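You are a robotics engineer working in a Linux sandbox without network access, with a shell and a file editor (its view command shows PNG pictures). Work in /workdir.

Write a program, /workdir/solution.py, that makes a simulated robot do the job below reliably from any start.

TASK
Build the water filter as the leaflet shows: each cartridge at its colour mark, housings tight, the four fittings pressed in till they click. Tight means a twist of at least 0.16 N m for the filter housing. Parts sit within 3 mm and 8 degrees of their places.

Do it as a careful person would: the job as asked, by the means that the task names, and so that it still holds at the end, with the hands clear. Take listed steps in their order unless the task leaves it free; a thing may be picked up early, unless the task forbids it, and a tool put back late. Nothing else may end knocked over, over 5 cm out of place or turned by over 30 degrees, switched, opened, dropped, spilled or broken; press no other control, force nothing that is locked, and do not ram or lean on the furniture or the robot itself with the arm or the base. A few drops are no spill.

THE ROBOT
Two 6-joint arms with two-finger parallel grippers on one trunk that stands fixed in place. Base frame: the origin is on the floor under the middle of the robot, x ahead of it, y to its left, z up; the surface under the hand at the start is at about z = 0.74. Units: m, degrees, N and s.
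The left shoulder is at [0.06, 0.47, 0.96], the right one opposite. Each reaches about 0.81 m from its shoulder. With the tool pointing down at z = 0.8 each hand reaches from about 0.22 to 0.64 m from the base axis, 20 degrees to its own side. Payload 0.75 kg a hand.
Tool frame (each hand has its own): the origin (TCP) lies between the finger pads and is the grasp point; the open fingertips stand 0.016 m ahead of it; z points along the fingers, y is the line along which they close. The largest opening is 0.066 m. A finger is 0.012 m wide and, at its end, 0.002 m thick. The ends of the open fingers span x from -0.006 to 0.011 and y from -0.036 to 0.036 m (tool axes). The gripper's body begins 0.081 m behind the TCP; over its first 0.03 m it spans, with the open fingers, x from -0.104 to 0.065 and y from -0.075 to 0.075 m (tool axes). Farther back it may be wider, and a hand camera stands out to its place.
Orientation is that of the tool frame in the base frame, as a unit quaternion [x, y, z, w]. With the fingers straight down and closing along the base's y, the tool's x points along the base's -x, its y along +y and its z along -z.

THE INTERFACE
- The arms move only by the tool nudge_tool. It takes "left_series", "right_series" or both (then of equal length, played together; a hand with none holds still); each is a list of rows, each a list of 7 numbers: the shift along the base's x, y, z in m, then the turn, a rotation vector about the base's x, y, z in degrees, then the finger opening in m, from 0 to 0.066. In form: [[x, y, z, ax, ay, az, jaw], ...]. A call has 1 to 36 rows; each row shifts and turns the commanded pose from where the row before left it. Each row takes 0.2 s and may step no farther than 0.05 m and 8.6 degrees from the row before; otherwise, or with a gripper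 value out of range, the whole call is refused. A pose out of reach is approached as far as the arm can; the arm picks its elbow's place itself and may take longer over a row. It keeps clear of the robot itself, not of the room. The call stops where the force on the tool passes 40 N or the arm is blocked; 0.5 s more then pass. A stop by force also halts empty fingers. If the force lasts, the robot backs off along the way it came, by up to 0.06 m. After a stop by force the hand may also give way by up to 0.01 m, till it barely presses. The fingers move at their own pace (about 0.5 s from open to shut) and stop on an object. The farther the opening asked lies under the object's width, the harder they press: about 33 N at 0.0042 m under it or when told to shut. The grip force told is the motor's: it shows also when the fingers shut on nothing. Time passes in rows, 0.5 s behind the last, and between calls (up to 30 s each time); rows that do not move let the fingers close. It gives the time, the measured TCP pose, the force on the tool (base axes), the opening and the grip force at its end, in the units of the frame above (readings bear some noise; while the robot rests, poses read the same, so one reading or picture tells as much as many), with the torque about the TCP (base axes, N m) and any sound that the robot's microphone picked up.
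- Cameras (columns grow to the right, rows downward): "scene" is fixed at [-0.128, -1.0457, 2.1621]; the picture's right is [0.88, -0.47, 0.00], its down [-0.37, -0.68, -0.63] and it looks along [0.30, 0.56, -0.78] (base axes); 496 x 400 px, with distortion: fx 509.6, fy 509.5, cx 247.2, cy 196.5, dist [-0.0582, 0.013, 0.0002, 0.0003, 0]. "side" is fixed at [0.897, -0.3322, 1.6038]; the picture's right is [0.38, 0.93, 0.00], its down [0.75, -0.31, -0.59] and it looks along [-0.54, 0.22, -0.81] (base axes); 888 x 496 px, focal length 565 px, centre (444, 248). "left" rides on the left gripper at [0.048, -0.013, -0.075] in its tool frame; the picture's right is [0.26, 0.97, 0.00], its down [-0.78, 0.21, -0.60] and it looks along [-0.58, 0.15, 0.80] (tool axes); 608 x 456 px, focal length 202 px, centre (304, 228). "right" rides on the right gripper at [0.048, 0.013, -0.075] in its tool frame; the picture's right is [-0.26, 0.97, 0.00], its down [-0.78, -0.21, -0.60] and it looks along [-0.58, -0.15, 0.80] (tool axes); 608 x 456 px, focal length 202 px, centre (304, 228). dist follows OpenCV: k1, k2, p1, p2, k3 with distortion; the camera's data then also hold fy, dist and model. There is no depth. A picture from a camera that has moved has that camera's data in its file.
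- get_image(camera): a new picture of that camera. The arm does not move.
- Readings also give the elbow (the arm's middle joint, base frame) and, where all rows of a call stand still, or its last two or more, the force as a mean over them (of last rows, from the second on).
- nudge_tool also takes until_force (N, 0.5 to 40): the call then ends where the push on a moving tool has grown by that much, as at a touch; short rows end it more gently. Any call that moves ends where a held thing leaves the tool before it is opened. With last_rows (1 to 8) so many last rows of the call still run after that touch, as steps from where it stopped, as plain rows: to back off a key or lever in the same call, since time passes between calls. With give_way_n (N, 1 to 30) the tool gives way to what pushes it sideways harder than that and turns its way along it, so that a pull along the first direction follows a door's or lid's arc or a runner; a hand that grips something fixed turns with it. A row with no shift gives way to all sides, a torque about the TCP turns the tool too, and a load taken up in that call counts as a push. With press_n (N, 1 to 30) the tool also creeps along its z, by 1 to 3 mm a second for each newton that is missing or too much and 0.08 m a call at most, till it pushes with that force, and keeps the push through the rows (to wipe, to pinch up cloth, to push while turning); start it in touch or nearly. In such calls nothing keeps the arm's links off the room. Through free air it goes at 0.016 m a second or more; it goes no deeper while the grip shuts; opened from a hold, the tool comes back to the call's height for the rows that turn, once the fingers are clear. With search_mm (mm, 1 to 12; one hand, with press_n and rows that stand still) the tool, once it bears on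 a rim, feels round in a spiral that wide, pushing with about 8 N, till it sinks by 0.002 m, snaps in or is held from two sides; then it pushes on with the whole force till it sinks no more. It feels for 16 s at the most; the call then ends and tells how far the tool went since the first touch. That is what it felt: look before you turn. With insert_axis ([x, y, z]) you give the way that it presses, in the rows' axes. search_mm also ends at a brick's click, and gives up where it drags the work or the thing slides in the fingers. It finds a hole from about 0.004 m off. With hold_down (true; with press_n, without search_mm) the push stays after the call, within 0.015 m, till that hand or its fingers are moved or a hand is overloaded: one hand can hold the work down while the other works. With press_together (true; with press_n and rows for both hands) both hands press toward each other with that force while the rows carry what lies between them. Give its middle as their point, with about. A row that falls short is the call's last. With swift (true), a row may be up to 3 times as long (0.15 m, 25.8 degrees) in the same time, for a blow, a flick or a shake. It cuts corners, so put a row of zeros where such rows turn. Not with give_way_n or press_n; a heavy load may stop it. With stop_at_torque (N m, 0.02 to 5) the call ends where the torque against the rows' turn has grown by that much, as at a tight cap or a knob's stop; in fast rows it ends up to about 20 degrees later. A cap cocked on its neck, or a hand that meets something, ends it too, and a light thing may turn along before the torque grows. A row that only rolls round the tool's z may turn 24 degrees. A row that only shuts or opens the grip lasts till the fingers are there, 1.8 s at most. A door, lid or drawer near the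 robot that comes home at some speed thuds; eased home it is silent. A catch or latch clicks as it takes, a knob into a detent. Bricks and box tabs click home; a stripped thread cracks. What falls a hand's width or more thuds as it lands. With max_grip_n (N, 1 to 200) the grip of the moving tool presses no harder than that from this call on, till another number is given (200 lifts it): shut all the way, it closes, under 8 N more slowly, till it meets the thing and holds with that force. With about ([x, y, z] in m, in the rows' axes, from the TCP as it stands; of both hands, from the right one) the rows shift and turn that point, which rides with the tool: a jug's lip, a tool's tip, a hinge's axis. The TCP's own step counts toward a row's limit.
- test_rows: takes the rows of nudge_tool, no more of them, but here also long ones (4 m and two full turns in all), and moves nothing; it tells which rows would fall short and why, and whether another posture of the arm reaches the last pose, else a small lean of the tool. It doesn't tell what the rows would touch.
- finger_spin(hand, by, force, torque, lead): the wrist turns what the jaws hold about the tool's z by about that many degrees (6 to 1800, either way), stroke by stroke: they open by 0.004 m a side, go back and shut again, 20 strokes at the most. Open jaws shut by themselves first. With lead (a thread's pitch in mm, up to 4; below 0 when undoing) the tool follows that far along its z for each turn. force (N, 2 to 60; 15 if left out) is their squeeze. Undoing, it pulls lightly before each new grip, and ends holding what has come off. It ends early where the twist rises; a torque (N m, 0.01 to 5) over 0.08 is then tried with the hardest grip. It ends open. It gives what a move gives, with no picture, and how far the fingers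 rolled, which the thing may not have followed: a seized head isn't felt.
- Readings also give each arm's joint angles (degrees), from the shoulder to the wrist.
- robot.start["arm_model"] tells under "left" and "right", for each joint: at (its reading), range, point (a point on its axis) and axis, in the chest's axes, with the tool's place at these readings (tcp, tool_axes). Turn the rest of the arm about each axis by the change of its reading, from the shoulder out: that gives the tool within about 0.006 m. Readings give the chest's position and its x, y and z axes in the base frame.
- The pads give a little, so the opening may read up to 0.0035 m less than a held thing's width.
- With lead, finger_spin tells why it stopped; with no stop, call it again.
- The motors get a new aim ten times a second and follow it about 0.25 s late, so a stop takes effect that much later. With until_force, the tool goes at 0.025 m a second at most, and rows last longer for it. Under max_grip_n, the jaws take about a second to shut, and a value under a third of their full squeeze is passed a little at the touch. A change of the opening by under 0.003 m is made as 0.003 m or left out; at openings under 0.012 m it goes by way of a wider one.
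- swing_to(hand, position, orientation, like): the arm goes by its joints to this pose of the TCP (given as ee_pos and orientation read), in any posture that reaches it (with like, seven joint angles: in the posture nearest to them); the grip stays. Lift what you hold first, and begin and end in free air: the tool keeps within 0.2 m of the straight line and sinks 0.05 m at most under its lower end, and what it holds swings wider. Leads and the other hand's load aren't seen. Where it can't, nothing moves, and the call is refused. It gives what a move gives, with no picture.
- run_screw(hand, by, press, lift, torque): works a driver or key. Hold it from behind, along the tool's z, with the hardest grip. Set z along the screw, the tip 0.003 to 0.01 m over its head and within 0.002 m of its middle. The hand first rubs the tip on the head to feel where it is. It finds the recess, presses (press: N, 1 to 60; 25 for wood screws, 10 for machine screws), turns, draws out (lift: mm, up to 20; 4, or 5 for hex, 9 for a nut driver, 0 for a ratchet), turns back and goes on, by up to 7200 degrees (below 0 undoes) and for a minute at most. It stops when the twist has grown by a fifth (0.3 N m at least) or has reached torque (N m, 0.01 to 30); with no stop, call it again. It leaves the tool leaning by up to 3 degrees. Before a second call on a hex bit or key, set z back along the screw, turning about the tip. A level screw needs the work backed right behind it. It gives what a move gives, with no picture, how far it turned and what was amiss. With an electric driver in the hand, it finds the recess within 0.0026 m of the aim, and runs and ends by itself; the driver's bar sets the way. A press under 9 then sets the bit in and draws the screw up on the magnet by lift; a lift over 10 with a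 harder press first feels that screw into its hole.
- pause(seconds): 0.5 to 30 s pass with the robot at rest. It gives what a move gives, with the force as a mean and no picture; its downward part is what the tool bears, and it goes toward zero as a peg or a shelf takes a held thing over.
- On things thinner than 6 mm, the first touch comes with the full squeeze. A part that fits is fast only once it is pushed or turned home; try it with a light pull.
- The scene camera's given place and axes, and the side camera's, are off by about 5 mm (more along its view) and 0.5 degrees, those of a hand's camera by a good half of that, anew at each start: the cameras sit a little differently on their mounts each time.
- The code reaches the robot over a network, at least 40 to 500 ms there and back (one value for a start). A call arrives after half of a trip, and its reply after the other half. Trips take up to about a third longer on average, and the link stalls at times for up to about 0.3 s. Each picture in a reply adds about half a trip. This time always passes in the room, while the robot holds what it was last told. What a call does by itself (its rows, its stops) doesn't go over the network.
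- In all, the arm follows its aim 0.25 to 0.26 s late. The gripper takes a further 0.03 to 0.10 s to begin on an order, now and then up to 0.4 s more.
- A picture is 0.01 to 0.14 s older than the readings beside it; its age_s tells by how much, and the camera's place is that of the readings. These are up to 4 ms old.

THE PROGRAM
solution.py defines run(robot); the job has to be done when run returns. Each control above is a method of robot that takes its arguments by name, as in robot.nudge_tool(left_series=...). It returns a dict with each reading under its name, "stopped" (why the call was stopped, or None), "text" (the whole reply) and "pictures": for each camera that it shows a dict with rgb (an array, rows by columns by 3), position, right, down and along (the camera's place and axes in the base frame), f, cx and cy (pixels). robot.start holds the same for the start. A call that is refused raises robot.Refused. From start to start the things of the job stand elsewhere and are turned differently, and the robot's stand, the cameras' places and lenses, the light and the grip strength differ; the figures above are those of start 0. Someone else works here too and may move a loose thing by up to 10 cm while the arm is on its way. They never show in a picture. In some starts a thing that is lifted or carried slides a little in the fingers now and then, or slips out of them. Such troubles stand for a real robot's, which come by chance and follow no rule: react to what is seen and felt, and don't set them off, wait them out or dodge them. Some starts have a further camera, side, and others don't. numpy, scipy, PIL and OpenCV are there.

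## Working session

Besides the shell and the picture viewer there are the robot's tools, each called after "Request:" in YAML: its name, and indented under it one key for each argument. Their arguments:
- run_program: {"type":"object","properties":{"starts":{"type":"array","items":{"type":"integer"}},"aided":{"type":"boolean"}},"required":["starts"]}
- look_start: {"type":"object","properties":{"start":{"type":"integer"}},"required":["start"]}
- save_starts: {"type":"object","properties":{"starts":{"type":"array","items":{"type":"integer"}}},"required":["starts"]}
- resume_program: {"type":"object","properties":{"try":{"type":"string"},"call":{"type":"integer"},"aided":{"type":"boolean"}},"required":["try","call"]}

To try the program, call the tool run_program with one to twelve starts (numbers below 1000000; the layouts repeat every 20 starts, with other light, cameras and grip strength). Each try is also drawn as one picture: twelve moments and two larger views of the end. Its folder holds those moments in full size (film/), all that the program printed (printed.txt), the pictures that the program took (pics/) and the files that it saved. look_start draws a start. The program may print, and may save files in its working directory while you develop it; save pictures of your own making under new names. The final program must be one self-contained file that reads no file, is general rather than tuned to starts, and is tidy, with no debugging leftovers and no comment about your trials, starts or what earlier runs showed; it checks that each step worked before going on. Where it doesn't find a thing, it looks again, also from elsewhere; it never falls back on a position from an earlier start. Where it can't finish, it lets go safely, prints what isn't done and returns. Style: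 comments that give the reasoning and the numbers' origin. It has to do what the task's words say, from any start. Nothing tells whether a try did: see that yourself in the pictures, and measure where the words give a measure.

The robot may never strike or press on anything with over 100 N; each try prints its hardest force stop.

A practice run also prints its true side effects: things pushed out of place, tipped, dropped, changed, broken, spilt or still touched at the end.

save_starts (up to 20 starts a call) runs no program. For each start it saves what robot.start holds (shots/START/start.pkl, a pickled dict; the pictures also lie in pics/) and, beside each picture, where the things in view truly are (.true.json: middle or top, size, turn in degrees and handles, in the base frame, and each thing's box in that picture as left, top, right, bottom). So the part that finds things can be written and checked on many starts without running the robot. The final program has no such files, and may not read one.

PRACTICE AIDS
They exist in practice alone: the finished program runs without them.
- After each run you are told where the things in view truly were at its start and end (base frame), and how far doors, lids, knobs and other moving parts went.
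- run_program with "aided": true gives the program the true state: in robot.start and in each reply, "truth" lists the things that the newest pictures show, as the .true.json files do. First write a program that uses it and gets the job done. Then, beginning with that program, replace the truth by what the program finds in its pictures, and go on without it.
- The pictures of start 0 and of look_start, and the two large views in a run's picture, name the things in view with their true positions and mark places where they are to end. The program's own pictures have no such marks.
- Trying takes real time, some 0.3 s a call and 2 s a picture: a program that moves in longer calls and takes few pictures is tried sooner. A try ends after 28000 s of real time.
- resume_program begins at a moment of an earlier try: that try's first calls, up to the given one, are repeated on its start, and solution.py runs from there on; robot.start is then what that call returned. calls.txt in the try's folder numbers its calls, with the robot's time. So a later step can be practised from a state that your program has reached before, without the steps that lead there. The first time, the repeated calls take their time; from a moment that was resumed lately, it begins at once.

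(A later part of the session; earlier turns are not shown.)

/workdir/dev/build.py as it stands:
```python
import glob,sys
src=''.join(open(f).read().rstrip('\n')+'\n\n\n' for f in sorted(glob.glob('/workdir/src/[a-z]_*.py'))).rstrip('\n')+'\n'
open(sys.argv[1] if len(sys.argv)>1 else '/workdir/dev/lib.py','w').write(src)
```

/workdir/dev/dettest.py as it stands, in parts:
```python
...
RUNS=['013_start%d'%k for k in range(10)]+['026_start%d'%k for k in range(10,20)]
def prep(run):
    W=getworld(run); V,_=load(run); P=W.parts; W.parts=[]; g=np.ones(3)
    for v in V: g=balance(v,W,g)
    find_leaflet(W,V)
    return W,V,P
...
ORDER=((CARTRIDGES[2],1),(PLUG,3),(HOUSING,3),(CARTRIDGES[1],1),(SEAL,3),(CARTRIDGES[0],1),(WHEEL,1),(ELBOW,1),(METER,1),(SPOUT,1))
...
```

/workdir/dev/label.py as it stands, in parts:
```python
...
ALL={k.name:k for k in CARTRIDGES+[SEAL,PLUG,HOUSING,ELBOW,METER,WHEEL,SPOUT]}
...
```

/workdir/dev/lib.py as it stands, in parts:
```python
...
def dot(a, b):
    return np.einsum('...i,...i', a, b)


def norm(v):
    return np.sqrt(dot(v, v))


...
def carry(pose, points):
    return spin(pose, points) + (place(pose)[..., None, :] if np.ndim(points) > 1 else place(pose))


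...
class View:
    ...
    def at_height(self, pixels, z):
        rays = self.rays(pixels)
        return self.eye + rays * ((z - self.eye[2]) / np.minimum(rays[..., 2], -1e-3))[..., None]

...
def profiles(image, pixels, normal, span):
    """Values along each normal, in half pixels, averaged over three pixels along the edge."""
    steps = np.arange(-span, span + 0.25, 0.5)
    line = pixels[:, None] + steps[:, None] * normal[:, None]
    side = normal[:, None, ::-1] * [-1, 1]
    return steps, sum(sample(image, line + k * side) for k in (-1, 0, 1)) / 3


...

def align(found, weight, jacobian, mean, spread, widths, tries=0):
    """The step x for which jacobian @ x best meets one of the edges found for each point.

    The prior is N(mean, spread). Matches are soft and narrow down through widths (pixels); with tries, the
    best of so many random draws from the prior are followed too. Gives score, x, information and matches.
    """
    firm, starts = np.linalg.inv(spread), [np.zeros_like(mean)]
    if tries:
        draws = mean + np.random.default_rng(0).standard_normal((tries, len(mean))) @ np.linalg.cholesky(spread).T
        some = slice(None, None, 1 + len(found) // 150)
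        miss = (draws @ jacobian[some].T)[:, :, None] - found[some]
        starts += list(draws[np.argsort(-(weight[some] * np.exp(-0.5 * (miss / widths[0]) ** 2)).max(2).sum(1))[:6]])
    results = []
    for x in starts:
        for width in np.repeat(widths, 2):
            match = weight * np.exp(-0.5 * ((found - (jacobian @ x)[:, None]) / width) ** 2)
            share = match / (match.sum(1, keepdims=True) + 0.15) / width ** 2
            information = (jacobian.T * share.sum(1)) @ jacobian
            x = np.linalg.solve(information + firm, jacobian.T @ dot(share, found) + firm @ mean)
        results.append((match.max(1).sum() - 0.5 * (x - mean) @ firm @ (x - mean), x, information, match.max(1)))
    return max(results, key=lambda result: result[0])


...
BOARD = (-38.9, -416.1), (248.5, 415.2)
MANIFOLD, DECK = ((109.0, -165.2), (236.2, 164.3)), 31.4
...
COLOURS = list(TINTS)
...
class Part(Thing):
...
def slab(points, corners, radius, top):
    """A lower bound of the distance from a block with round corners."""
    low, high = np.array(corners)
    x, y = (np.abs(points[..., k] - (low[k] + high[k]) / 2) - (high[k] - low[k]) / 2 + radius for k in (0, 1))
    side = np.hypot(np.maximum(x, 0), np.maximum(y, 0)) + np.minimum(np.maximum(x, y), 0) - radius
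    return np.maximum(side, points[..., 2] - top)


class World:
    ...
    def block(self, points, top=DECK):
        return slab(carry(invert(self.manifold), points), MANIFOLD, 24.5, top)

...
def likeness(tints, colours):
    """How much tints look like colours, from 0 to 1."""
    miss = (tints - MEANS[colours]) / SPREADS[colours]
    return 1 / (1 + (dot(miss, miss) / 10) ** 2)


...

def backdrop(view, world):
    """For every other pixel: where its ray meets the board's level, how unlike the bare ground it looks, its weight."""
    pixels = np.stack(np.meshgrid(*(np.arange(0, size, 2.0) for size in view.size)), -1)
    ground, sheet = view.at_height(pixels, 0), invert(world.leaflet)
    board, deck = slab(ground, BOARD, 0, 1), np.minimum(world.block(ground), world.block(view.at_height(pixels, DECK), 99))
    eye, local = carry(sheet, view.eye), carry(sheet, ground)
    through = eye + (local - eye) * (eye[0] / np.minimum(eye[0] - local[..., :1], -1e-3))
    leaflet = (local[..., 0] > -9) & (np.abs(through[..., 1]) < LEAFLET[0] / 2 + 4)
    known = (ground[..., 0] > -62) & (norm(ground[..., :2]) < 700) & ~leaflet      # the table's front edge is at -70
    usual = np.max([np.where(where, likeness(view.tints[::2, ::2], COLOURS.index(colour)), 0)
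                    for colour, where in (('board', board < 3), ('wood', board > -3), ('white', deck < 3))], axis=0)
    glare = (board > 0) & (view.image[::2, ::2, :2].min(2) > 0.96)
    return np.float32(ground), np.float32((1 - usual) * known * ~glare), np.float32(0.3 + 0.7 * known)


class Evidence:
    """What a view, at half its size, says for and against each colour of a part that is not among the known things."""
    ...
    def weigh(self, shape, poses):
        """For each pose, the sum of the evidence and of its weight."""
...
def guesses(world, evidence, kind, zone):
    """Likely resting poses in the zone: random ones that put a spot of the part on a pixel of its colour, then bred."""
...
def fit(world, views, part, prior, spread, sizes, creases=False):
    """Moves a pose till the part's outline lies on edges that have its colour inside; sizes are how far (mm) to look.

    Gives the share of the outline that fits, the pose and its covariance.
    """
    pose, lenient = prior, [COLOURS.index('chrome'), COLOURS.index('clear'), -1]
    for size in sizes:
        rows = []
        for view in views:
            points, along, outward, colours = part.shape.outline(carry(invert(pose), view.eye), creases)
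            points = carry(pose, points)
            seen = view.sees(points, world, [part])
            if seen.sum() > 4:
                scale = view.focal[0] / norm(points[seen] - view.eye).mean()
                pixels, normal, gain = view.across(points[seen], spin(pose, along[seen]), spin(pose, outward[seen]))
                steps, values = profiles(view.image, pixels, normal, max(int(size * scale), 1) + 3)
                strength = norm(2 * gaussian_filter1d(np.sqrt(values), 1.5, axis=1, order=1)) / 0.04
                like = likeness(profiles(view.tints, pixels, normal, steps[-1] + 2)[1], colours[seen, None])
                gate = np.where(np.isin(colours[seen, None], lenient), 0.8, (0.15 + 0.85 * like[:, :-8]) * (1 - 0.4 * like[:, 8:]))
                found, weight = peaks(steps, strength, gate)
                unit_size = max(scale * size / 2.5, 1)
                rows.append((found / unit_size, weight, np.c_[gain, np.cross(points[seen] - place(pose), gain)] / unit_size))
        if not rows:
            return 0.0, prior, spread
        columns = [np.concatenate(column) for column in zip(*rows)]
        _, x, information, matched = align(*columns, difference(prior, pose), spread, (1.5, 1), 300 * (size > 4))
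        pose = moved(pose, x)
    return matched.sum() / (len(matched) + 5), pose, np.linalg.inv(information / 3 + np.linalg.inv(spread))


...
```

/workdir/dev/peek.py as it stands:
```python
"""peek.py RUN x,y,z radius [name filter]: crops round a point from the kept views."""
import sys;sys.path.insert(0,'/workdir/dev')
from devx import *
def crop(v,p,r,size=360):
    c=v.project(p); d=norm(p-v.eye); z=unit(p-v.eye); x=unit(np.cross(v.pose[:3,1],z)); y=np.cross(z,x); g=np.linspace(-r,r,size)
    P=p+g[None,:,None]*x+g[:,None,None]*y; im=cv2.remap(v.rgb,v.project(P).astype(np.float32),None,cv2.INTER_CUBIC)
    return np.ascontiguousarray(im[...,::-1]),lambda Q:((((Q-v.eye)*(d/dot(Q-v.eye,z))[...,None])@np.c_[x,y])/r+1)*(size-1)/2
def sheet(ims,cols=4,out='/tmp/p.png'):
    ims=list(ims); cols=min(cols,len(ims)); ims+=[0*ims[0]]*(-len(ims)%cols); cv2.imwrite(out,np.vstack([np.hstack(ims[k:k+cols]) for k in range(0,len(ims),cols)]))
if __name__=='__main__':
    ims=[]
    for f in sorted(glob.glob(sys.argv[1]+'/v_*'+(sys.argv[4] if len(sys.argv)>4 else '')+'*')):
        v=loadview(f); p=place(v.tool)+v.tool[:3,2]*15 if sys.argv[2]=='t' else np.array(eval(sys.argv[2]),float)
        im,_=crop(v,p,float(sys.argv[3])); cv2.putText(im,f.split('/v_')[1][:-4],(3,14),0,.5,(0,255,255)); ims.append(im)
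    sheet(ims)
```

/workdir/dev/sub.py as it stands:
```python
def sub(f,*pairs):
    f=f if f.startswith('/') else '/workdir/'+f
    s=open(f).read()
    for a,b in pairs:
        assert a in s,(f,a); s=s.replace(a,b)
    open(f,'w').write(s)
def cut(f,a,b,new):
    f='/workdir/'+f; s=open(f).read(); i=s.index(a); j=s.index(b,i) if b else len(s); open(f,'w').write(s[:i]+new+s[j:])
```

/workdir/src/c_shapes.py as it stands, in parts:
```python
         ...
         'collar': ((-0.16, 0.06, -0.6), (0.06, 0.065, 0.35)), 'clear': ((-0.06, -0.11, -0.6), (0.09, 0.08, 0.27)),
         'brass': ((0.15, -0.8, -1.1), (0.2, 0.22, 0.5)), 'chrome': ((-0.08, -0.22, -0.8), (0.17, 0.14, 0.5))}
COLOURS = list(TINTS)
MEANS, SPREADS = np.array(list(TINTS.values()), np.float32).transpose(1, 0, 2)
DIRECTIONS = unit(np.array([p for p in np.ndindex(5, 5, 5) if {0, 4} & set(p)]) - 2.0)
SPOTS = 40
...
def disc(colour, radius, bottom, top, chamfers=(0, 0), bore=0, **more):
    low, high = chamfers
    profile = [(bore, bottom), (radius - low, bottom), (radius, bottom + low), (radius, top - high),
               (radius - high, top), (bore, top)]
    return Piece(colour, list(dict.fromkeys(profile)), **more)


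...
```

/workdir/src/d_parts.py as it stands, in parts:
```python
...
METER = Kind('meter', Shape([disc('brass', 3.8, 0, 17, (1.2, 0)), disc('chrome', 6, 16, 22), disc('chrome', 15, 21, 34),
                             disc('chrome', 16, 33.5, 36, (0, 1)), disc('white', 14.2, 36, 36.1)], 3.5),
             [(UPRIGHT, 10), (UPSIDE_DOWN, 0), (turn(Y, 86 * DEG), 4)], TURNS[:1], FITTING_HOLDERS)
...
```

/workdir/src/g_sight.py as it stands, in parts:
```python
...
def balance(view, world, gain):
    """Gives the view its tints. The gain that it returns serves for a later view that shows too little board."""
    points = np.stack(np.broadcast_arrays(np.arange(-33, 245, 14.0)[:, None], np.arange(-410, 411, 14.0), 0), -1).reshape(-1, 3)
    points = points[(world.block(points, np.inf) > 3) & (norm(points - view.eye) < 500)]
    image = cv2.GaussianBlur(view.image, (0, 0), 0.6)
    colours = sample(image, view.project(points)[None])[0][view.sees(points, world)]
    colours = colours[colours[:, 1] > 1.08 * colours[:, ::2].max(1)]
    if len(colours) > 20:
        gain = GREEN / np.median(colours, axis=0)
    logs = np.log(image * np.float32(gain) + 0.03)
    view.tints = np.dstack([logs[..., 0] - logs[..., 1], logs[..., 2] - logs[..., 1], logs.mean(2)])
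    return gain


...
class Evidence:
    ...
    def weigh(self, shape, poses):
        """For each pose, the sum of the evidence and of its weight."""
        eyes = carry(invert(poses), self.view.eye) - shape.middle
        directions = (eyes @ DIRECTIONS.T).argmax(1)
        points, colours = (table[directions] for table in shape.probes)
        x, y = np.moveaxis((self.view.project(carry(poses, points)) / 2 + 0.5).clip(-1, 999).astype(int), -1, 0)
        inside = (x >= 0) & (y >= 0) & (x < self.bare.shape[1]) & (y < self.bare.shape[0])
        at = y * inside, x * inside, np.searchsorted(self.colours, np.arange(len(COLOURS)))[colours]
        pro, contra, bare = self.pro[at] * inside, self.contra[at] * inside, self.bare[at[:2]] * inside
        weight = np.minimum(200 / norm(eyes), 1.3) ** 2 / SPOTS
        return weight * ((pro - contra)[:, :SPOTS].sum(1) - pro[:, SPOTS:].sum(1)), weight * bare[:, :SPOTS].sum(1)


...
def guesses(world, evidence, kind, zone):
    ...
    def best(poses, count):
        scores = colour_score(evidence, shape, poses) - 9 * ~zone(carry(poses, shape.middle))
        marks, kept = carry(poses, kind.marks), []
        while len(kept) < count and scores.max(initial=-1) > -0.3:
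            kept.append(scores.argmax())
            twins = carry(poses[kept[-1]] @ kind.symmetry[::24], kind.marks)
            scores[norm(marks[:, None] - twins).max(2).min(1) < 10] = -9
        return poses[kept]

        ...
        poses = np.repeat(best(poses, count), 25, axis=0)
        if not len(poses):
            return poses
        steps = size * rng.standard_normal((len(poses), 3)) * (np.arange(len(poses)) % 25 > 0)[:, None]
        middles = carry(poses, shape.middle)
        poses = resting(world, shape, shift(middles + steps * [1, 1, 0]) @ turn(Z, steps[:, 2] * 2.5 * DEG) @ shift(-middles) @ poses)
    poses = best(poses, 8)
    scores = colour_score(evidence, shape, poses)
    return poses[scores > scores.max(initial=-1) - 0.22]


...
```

```bash
cd /workdir && python3 - <<'E'
import sys; sys.path.insert(0,'dev')
from sub import *
cut('src/g_sight.py',"                like = likeness(profiles(view.tints","                found, weight","""                tints = profiles(view.tints, pixels, normal, steps[-1] + 2)[1]
                like = likeness(tints, colours[seen, None])
                gate = (0.15 + 0.85 * like[:, :-8]) * (1 - 0.4 * like[:, 8:])
                # Chrome and clear walls have no colour to go by, only the plain ground outside them.
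                plain = likeness(tints[:, 8:], np.searchsorted([-1, 20], -np.abs(0)) * 0 + backing(view, world, pixels)[:, None])
                gate = np.where(np.isin(colours[seen, None], lenient), 0.35 + 0.65 * plain, gate)
                gate[colours[seen] < 0] = 0.8
""".replace("np.searchsorted([-1, 20], -np.abs(0)) * 0 + ",""))
sub('src/g_sight.py',("[COLOURS.index('chrome'), COLOURS.index('clear'), -1]","[COLOURS.index('chrome'), COLOURS.index('clear')]"),
("def backdrop(view, world):",'''def backing(view, world, pixels):
    """The colour of the bare ground behind pixels."""
    ground = view.at_height(pixels, 0)
    deck = np.minimum(world.block(ground), world.block(view.at_height(pixels, DECK), np.inf)) < 0
    return np.select([deck, slab(ground, BOARD, 0, 1) < 0], [COLOURS.index('white'), COLOURS.index('board')], COLOURS.index('wood'))


def backdrop(view, world):'''),
("    board, deck = slab(ground, BOARD, 0, 1), np.minimum(world.block(ground), world.block(view.at_height(pixels, DECK), 99))\n",""),
("""    usual = np.max([np.where(where, likeness(view.tints[::2, ::2], COLOURS.index(colour)), 0)
                    for colour, where in (('board', board < 3), ('wood', board > -3), ('white', deck < 3))], axis=0)
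    glare = (board > 0) & (view.image[::2, ::2, :2].min(2) > 0.96)
    return np.float32(ground), np.float32((1 - usual) * known * ~glare), np.float32(0.3 + 0.7 * known)
""","""    colours = backing(view, world, pixels)
    usual = likeness(view.tints[::2, ::2], colours)
    usual[(colours == COLOURS.index('wood')) & (view.image[::2, ::2, :2].min(2) > 0.96)] = 1       # glare
    usual[cv2.morphologyEx(np.uint8(colours), cv2.MORPH_GRADIENT, np.ones((3, 3))) > 0] = 1        # borders
    return np.float32(ground), np.float32((1 - usual) * known), np.float32(0.3 + 0.7 * known)
"""))
E
python3 dev/build.py; cd dev; cat > detdbg.py <<'E'
from dettest import *
from peek import sheet
import lib
ims=[]
for arg in sys.argv[1:]:
    i,name=arg.split(':'); W,V,P=prep(RUNS[int(i)]); k=ALL[name]; order=[x for x,_ in ORDER]; W.parts=[p for p in P if order.index(p.kind)<order.index(k)]
    t=[p for p in P if p.kind is k][0]; part=Part(k,t.pose); E=[Evidence(v,W,part) for v in V]; orig=lib.colour_score
    print(arg,'true',orig(E,k.shape,t.pose[None]),[round(float(a[0]/max(b[0],1e-9)),2) for a,b in (e.weigh(k.shape,t.pose[None]) for e in E) if b[0]>.1])
    def spy(e,s,p):
        r=orig(e,s,p); g=norm(carry(p,k.marks)-carry(t.pose,k.marks)).max(1); near=g<12
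        print('  n',len(p),'near',near.sum(),'best near %.2f'%r[near].max(initial=-9),'top',np.sort(r)[::-1][[0,min(30,len(r)-1),min(200,len(r)-1)]],carry(p[r.argmax()],s.middle).round()); return r
    lib.colour_score=spy; guesses(W,E,k,zone); lib.colour_score=orig
    for e in sorted(E,key=lambda e:norm(e.view.eye-t.middle))[:4]:
        m=np.zeros(e.bare.shape+(3,)); m[...,:e.pro.shape[2]]=e.pro[...,:3]; im=np.vstack([e.view.rgb[::2,::2,::-1],(m*255).astype(np.uint8)]); ims.append(im)
sheet(ims,4)
E
python3 detdbg.py 10:elbow 11:meter 15:meter
```

```text
10:elbow true [0.6] [0.39, -0.16, 0.23, 0.16, 0.82, 0.81, 0.83, 0.83]
  n 9402 near 16 best near 0.50 top [0.5  0.37 0.34] [ 126. -287.    8.]
  n 1500 near 11 best near 0.50 top [0.5  0.39 0.37] [ 126. -287.    8.]
  n 750 near 18 best near 0.50 top [0.5  0.4  0.38] [ 126. -287.    8.]
  n 400 near 25 best near 0.55 top [0.55 0.4  0.38] [ 127. -287.    8.]
  n 300 near 25 best near 0.56 top [0.56 0.42 0.39] [ 127. -289.    8.]
  n 8 near 1 best near 0.56 top [0.56 0.41 0.41] [ 127. -289.    8.]
11:meter true [0.02] [0.0, 0.2, -0.46, 0.26, -0.34, 0.12]
  n 15502 near 79 best near 0.04 top [0.24 0.19 0.15] [ -22. -502.    7.]
  n 1500 near 0 best near -9.00 top [0.26 0.21 0.17] [ -62. -474.    4.]
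  n 750 near 0 best near -9.00 top [0.27 0.22 0.19] [ -65. -478.    4.]
  n 400 near 0 best near -9.00 top [0.27 0.23 0.2 ] [ -65. -478.    4.]
  n 300 near 0 best near -9.00 top [0.27 0.24 0.2 ] [ -65. -478.    4.]
  n 8 near 0 best near -9.00 top [0.27 0.24 0.24] [ -65. -478.    4.]
15:meter true [0.16] [0.43, 0.17, 0.06, 0.32, 0.07, 0.29]
  n 16386 near 114 best near 0.17 top [0.36 0.32 0.27] [306. 258.   7.]
  n 1500 near 0 best near -9.00 top [0.37 0.33 0.29] [306. 257.   7.]
  n 750 near 0 best near -9.00 top [0.38 0.34 0.3 ] [305. 257.   7.]
  n 400 near 0 best near -9.00 top [0.38 0.34 0.3 ] [305. 257.   7.]
  n 300 near 0 best near -9.00 top [0.39 0.36 0.31] [304. 258.   7.]
  n 8 near 0 best near -9.00 top [0.39 0.34 0.34] [304. 258.   7.]
```

View /tmp/p.png

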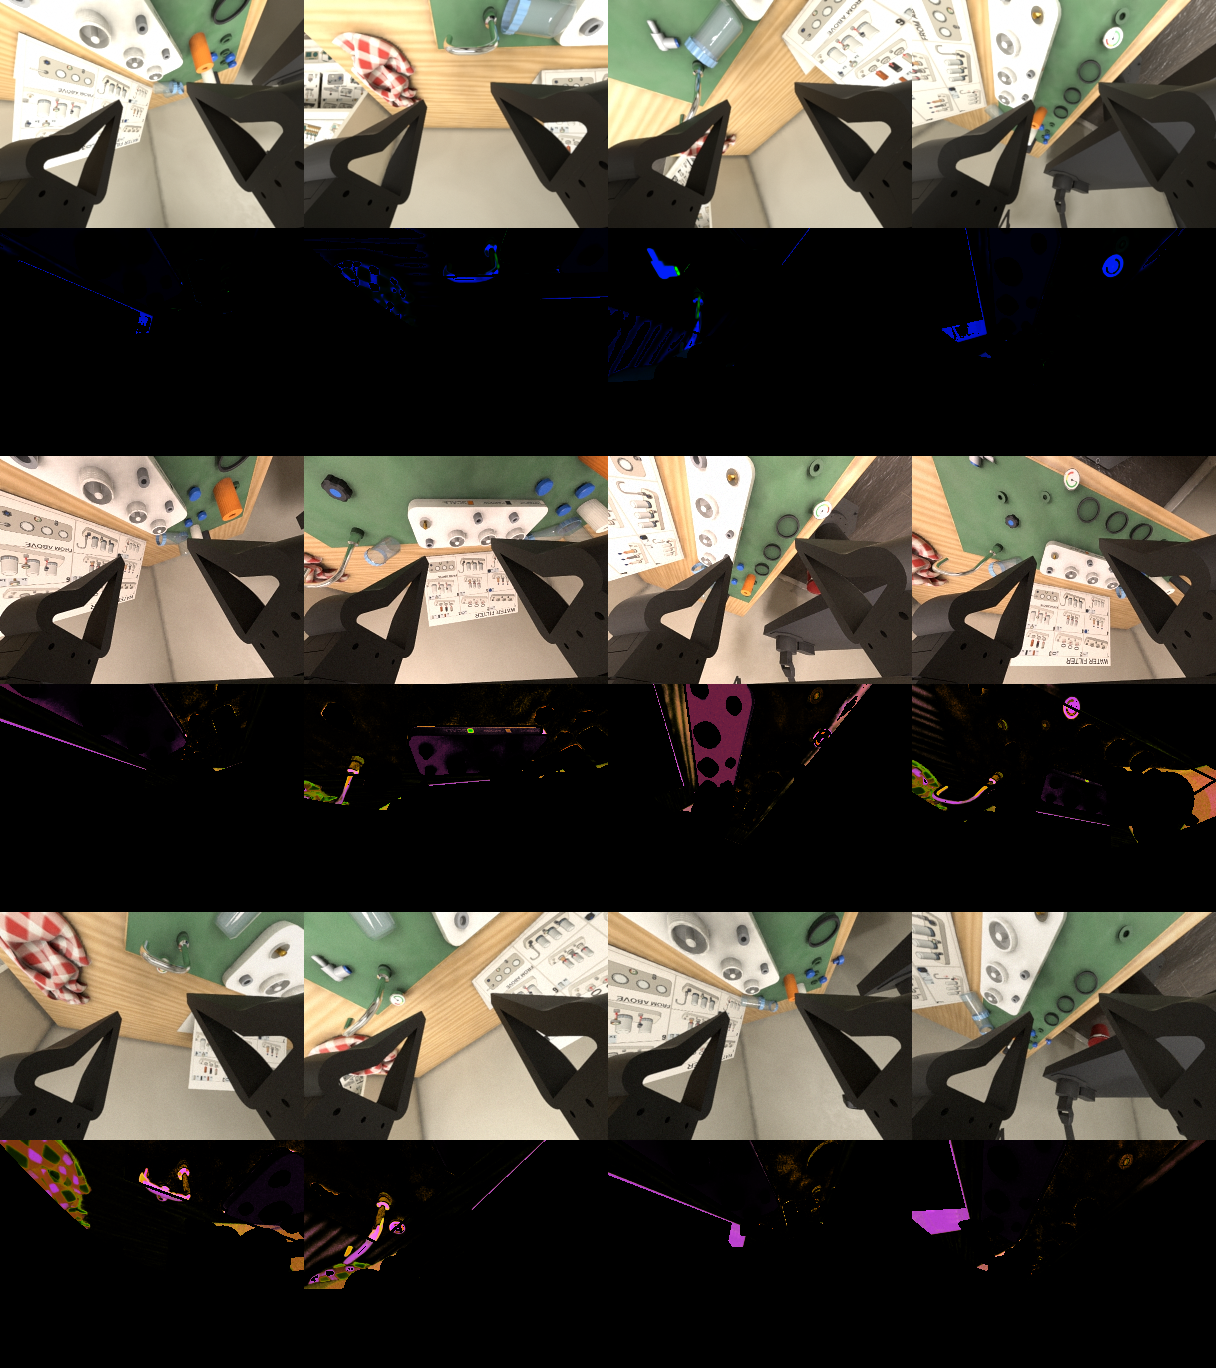

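```bash
cd /workdir && python3 - <<'E'
import sys; sys.path.insert(0,'dev')
from sub import *
sub('src/c_shapes.py',("(0.17, 0.14, 0.5))}","(0.17, 0.14, 0.5)),\n         'dial': ((0.0, -0.08, -0.2), (0.09, 0.09, 0.22))}"),
("MEANS, SPREADS =","TELLING = np.array([{'chrome': 0.35, 'clear': 0.6}.get(colour, 1) for colour in COLOURS])\nMEANS, SPREADS ="))
sub('src/d_parts.py',("disc('white', 14.2, 36, 36.1)","disc('dial', 14.2, 36, 36.1)"))
sub('src/g_sight.py',
("    return gain\n","    view.tints[image.min(2) > 0.88] = 0.02, -0.07, -0.05                # clipped: white, whatever the cast\n    return gain\n"),
("""        return weight * ((pro - contra)[:, :SPOTS].sum(1) - pro[:, SPOTS:].sum(1)), weight * bare[:, :SPOTS].sum(1)
""","""        telling = TELLING[colours[:, :SPOTS]] / TELLING[colours[:, :SPOTS]].mean(1, keepdims=True)
        return weight * (dot(telling, (pro - contra)[:, :SPOTS]) - 1.8 * pro[:, SPOTS:].sum(1)), weight * dot(telling, bare[:, :SPOTS])
"""),
("            scores[norm(marks[:, None] - twins).max(2).min(1) < 10] = -9\n","""            gaps = norm(marks[:, None] - twins).max(2).min(1)
            scores -= 9 * (gaps < 10) + 0.6 / count * (gaps < 3 * shape.radius)                # keeps them varied
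"""),
("    return poses[scores > scores.max(initial=-1) - 0.22]","    return poses[scores > scores.max(initial=-1) - 0.25]"))
E
python3 dev/build.py; cd dev; time sh par dettest.py 1 8 9 10 11 15 17 18 7 6
```

```text
1 29s ora 1.39 plu 1.29 1.06 0.72(0.55) hou 0.92!2 0.88 0.85 bla 1.13 sea 1.04 0.97 0.87 whi 1.33 han 1.13 elb 1.11!4 met 0.84 spo 0.58(0.55)
9 26s ora 1.30 plu 1.28(1.23) 1.24(1.19) 1.01(1.00) hou 0.94!2 0.94 0.78 bla 1.22 sea 0.99 0.99 0.85 whi 1.33 han 0.78 elb 1.40 met 1.02 spo 0.74(0.74)!7
11 27s ora 1.19 plu 1.40(1.19) 1.37 1.31(1.13) hou 0.84 0.75 0.71 bla 1.28 sea 1.06 1.02 0.92 whi 1.37 han 1.03(0.80) elb 1.24!5 met 0.74 spo 0.61(0.58)
17 27s ora 1.37 plu 1.13(0.94) 0.88 0.68(0.54) hou 1.00 0.92 0.80 bla 1.05!2 sea 1.04 1.01 0.88 whi 1.31 han 1.16 elb 0.53(0.53)!31 met 0.73 spo 0.61(0.61)!12
7 24s ora 1.42 plu 1.30(1.18) 0.96(0.84) 0.69(0.54) hou 1.05 0.84 0.84 bla 0.99 sea 1.01 0.93 0.95 whi 1.26 han 1.10 elb 0.83 met 1.00 spo 0.60(0.58)!4
8 31s ora 1.35 plu 1.38 1.29(1.12) 1.10(0.97) hou 1.01 0.94 0.86 bla 1.11 sea 1.01 0.97 0.80 whi 1.28 han 1.13 elb 1.30 met 0.97 spo 0.72(0.68)
10 29s ora 1.11 plu 1.27(1.18) 1.22(1.12) 1.19(1.11) hou 0.91 0.89 0.77 bla 1.12 sea 0.82 0.82 0.80 whi 1.20 han 0.96(0.74)!2 elb 1.08!2 met 1.10!2 spo 0.65(0.58)!3
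15 25s ora 1.44 plu 1.28(1.23)!2 1.27(1.14) 0.66(0.41) hou 0.94(0.76) 0.88 0.77 bla 1.10 sea 0.95 0.90 0.80 whi 1.37 han 1.02 elb 1.22 met 0.71 spo 0.49(0.49)!6
18 29s ora 1.41 plu 1.27(1.23) 0.93(0.72) 0.81(0.73) hou 0.98 0.97 0.91 bla 1.02 sea 1.02 0.98 0.87 whi 1.17 han 1.10 elb 1.23 met 0.76 spo 0.63(0.60)
6 25s ora 1.39 plu 1.33(1.16) 1.31(1.19) 1.26(1.18) hou 0.94 0.79 0.77!2 bla 1.24 sea 0.98 0.97 0.86 whi 1.39 han 0.74(0.57) elb 1.33!2 met 1.11 spo 0.72(0.63)!5
real	2m25.074s
user	4m35.619s
sys	0m3.959s
```

```bash
cd /workdir && ls && wc -l src/*.py dev/*.py
```

```text
bak
dev
pics
runs
shots
solution.py
src
start0
   140 src/a_base.py
   207 src/b_view.py
   145 src/c_shapes.py
   209 src/d_parts.py
   249 src/e_arm.py
   127 src/f_plan.py
   225 src/g_sight.py
    12 src/i_job.py
    56 dev/armfit.py
    43 dev/ba.py
    47 dev/ba2.py
     3 dev/build.py
    19 dev/cam.py
    10 dev/colplot.py
    34 dev/colstat.py
    19 dev/crops.py
    15 dev/detdbg.py
    18 dev/detshow.py
    22 dev/dettest.py
    84 dev/devx.py
    79 dev/dims.py
    26 dev/dims2.py
    60 dev/edge.py
    45 dev/fing.py
    21 dev/fric.py
    68 dev/geo.py
    23 dev/hull.py
    29 dev/kin.py
    48 dev/label.py
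    29 dev/lagfit.py
    23 dev/lagfit2.py
    25 dev/lagplot.py
    49 dev/leaf.py
  1328 dev/lib.py
    26 dev/mv.py
    20 dev/ortho.py
    15 dev/peek.py
    20 dev/plantest.py
    20 dev/rec.py
    19 dev/resid.py
    11 dev/sheet.py
     7 dev/shots.py
     6 dev/show.py
    14 dev/stiff.py
     8 dev/sub.py
    10 dev/truthworld.py
    29 dev/unwrap.py
    11 dev/wb.py
    61 dev/xs.py
    14 dev/zoom.py
  3828 total
```

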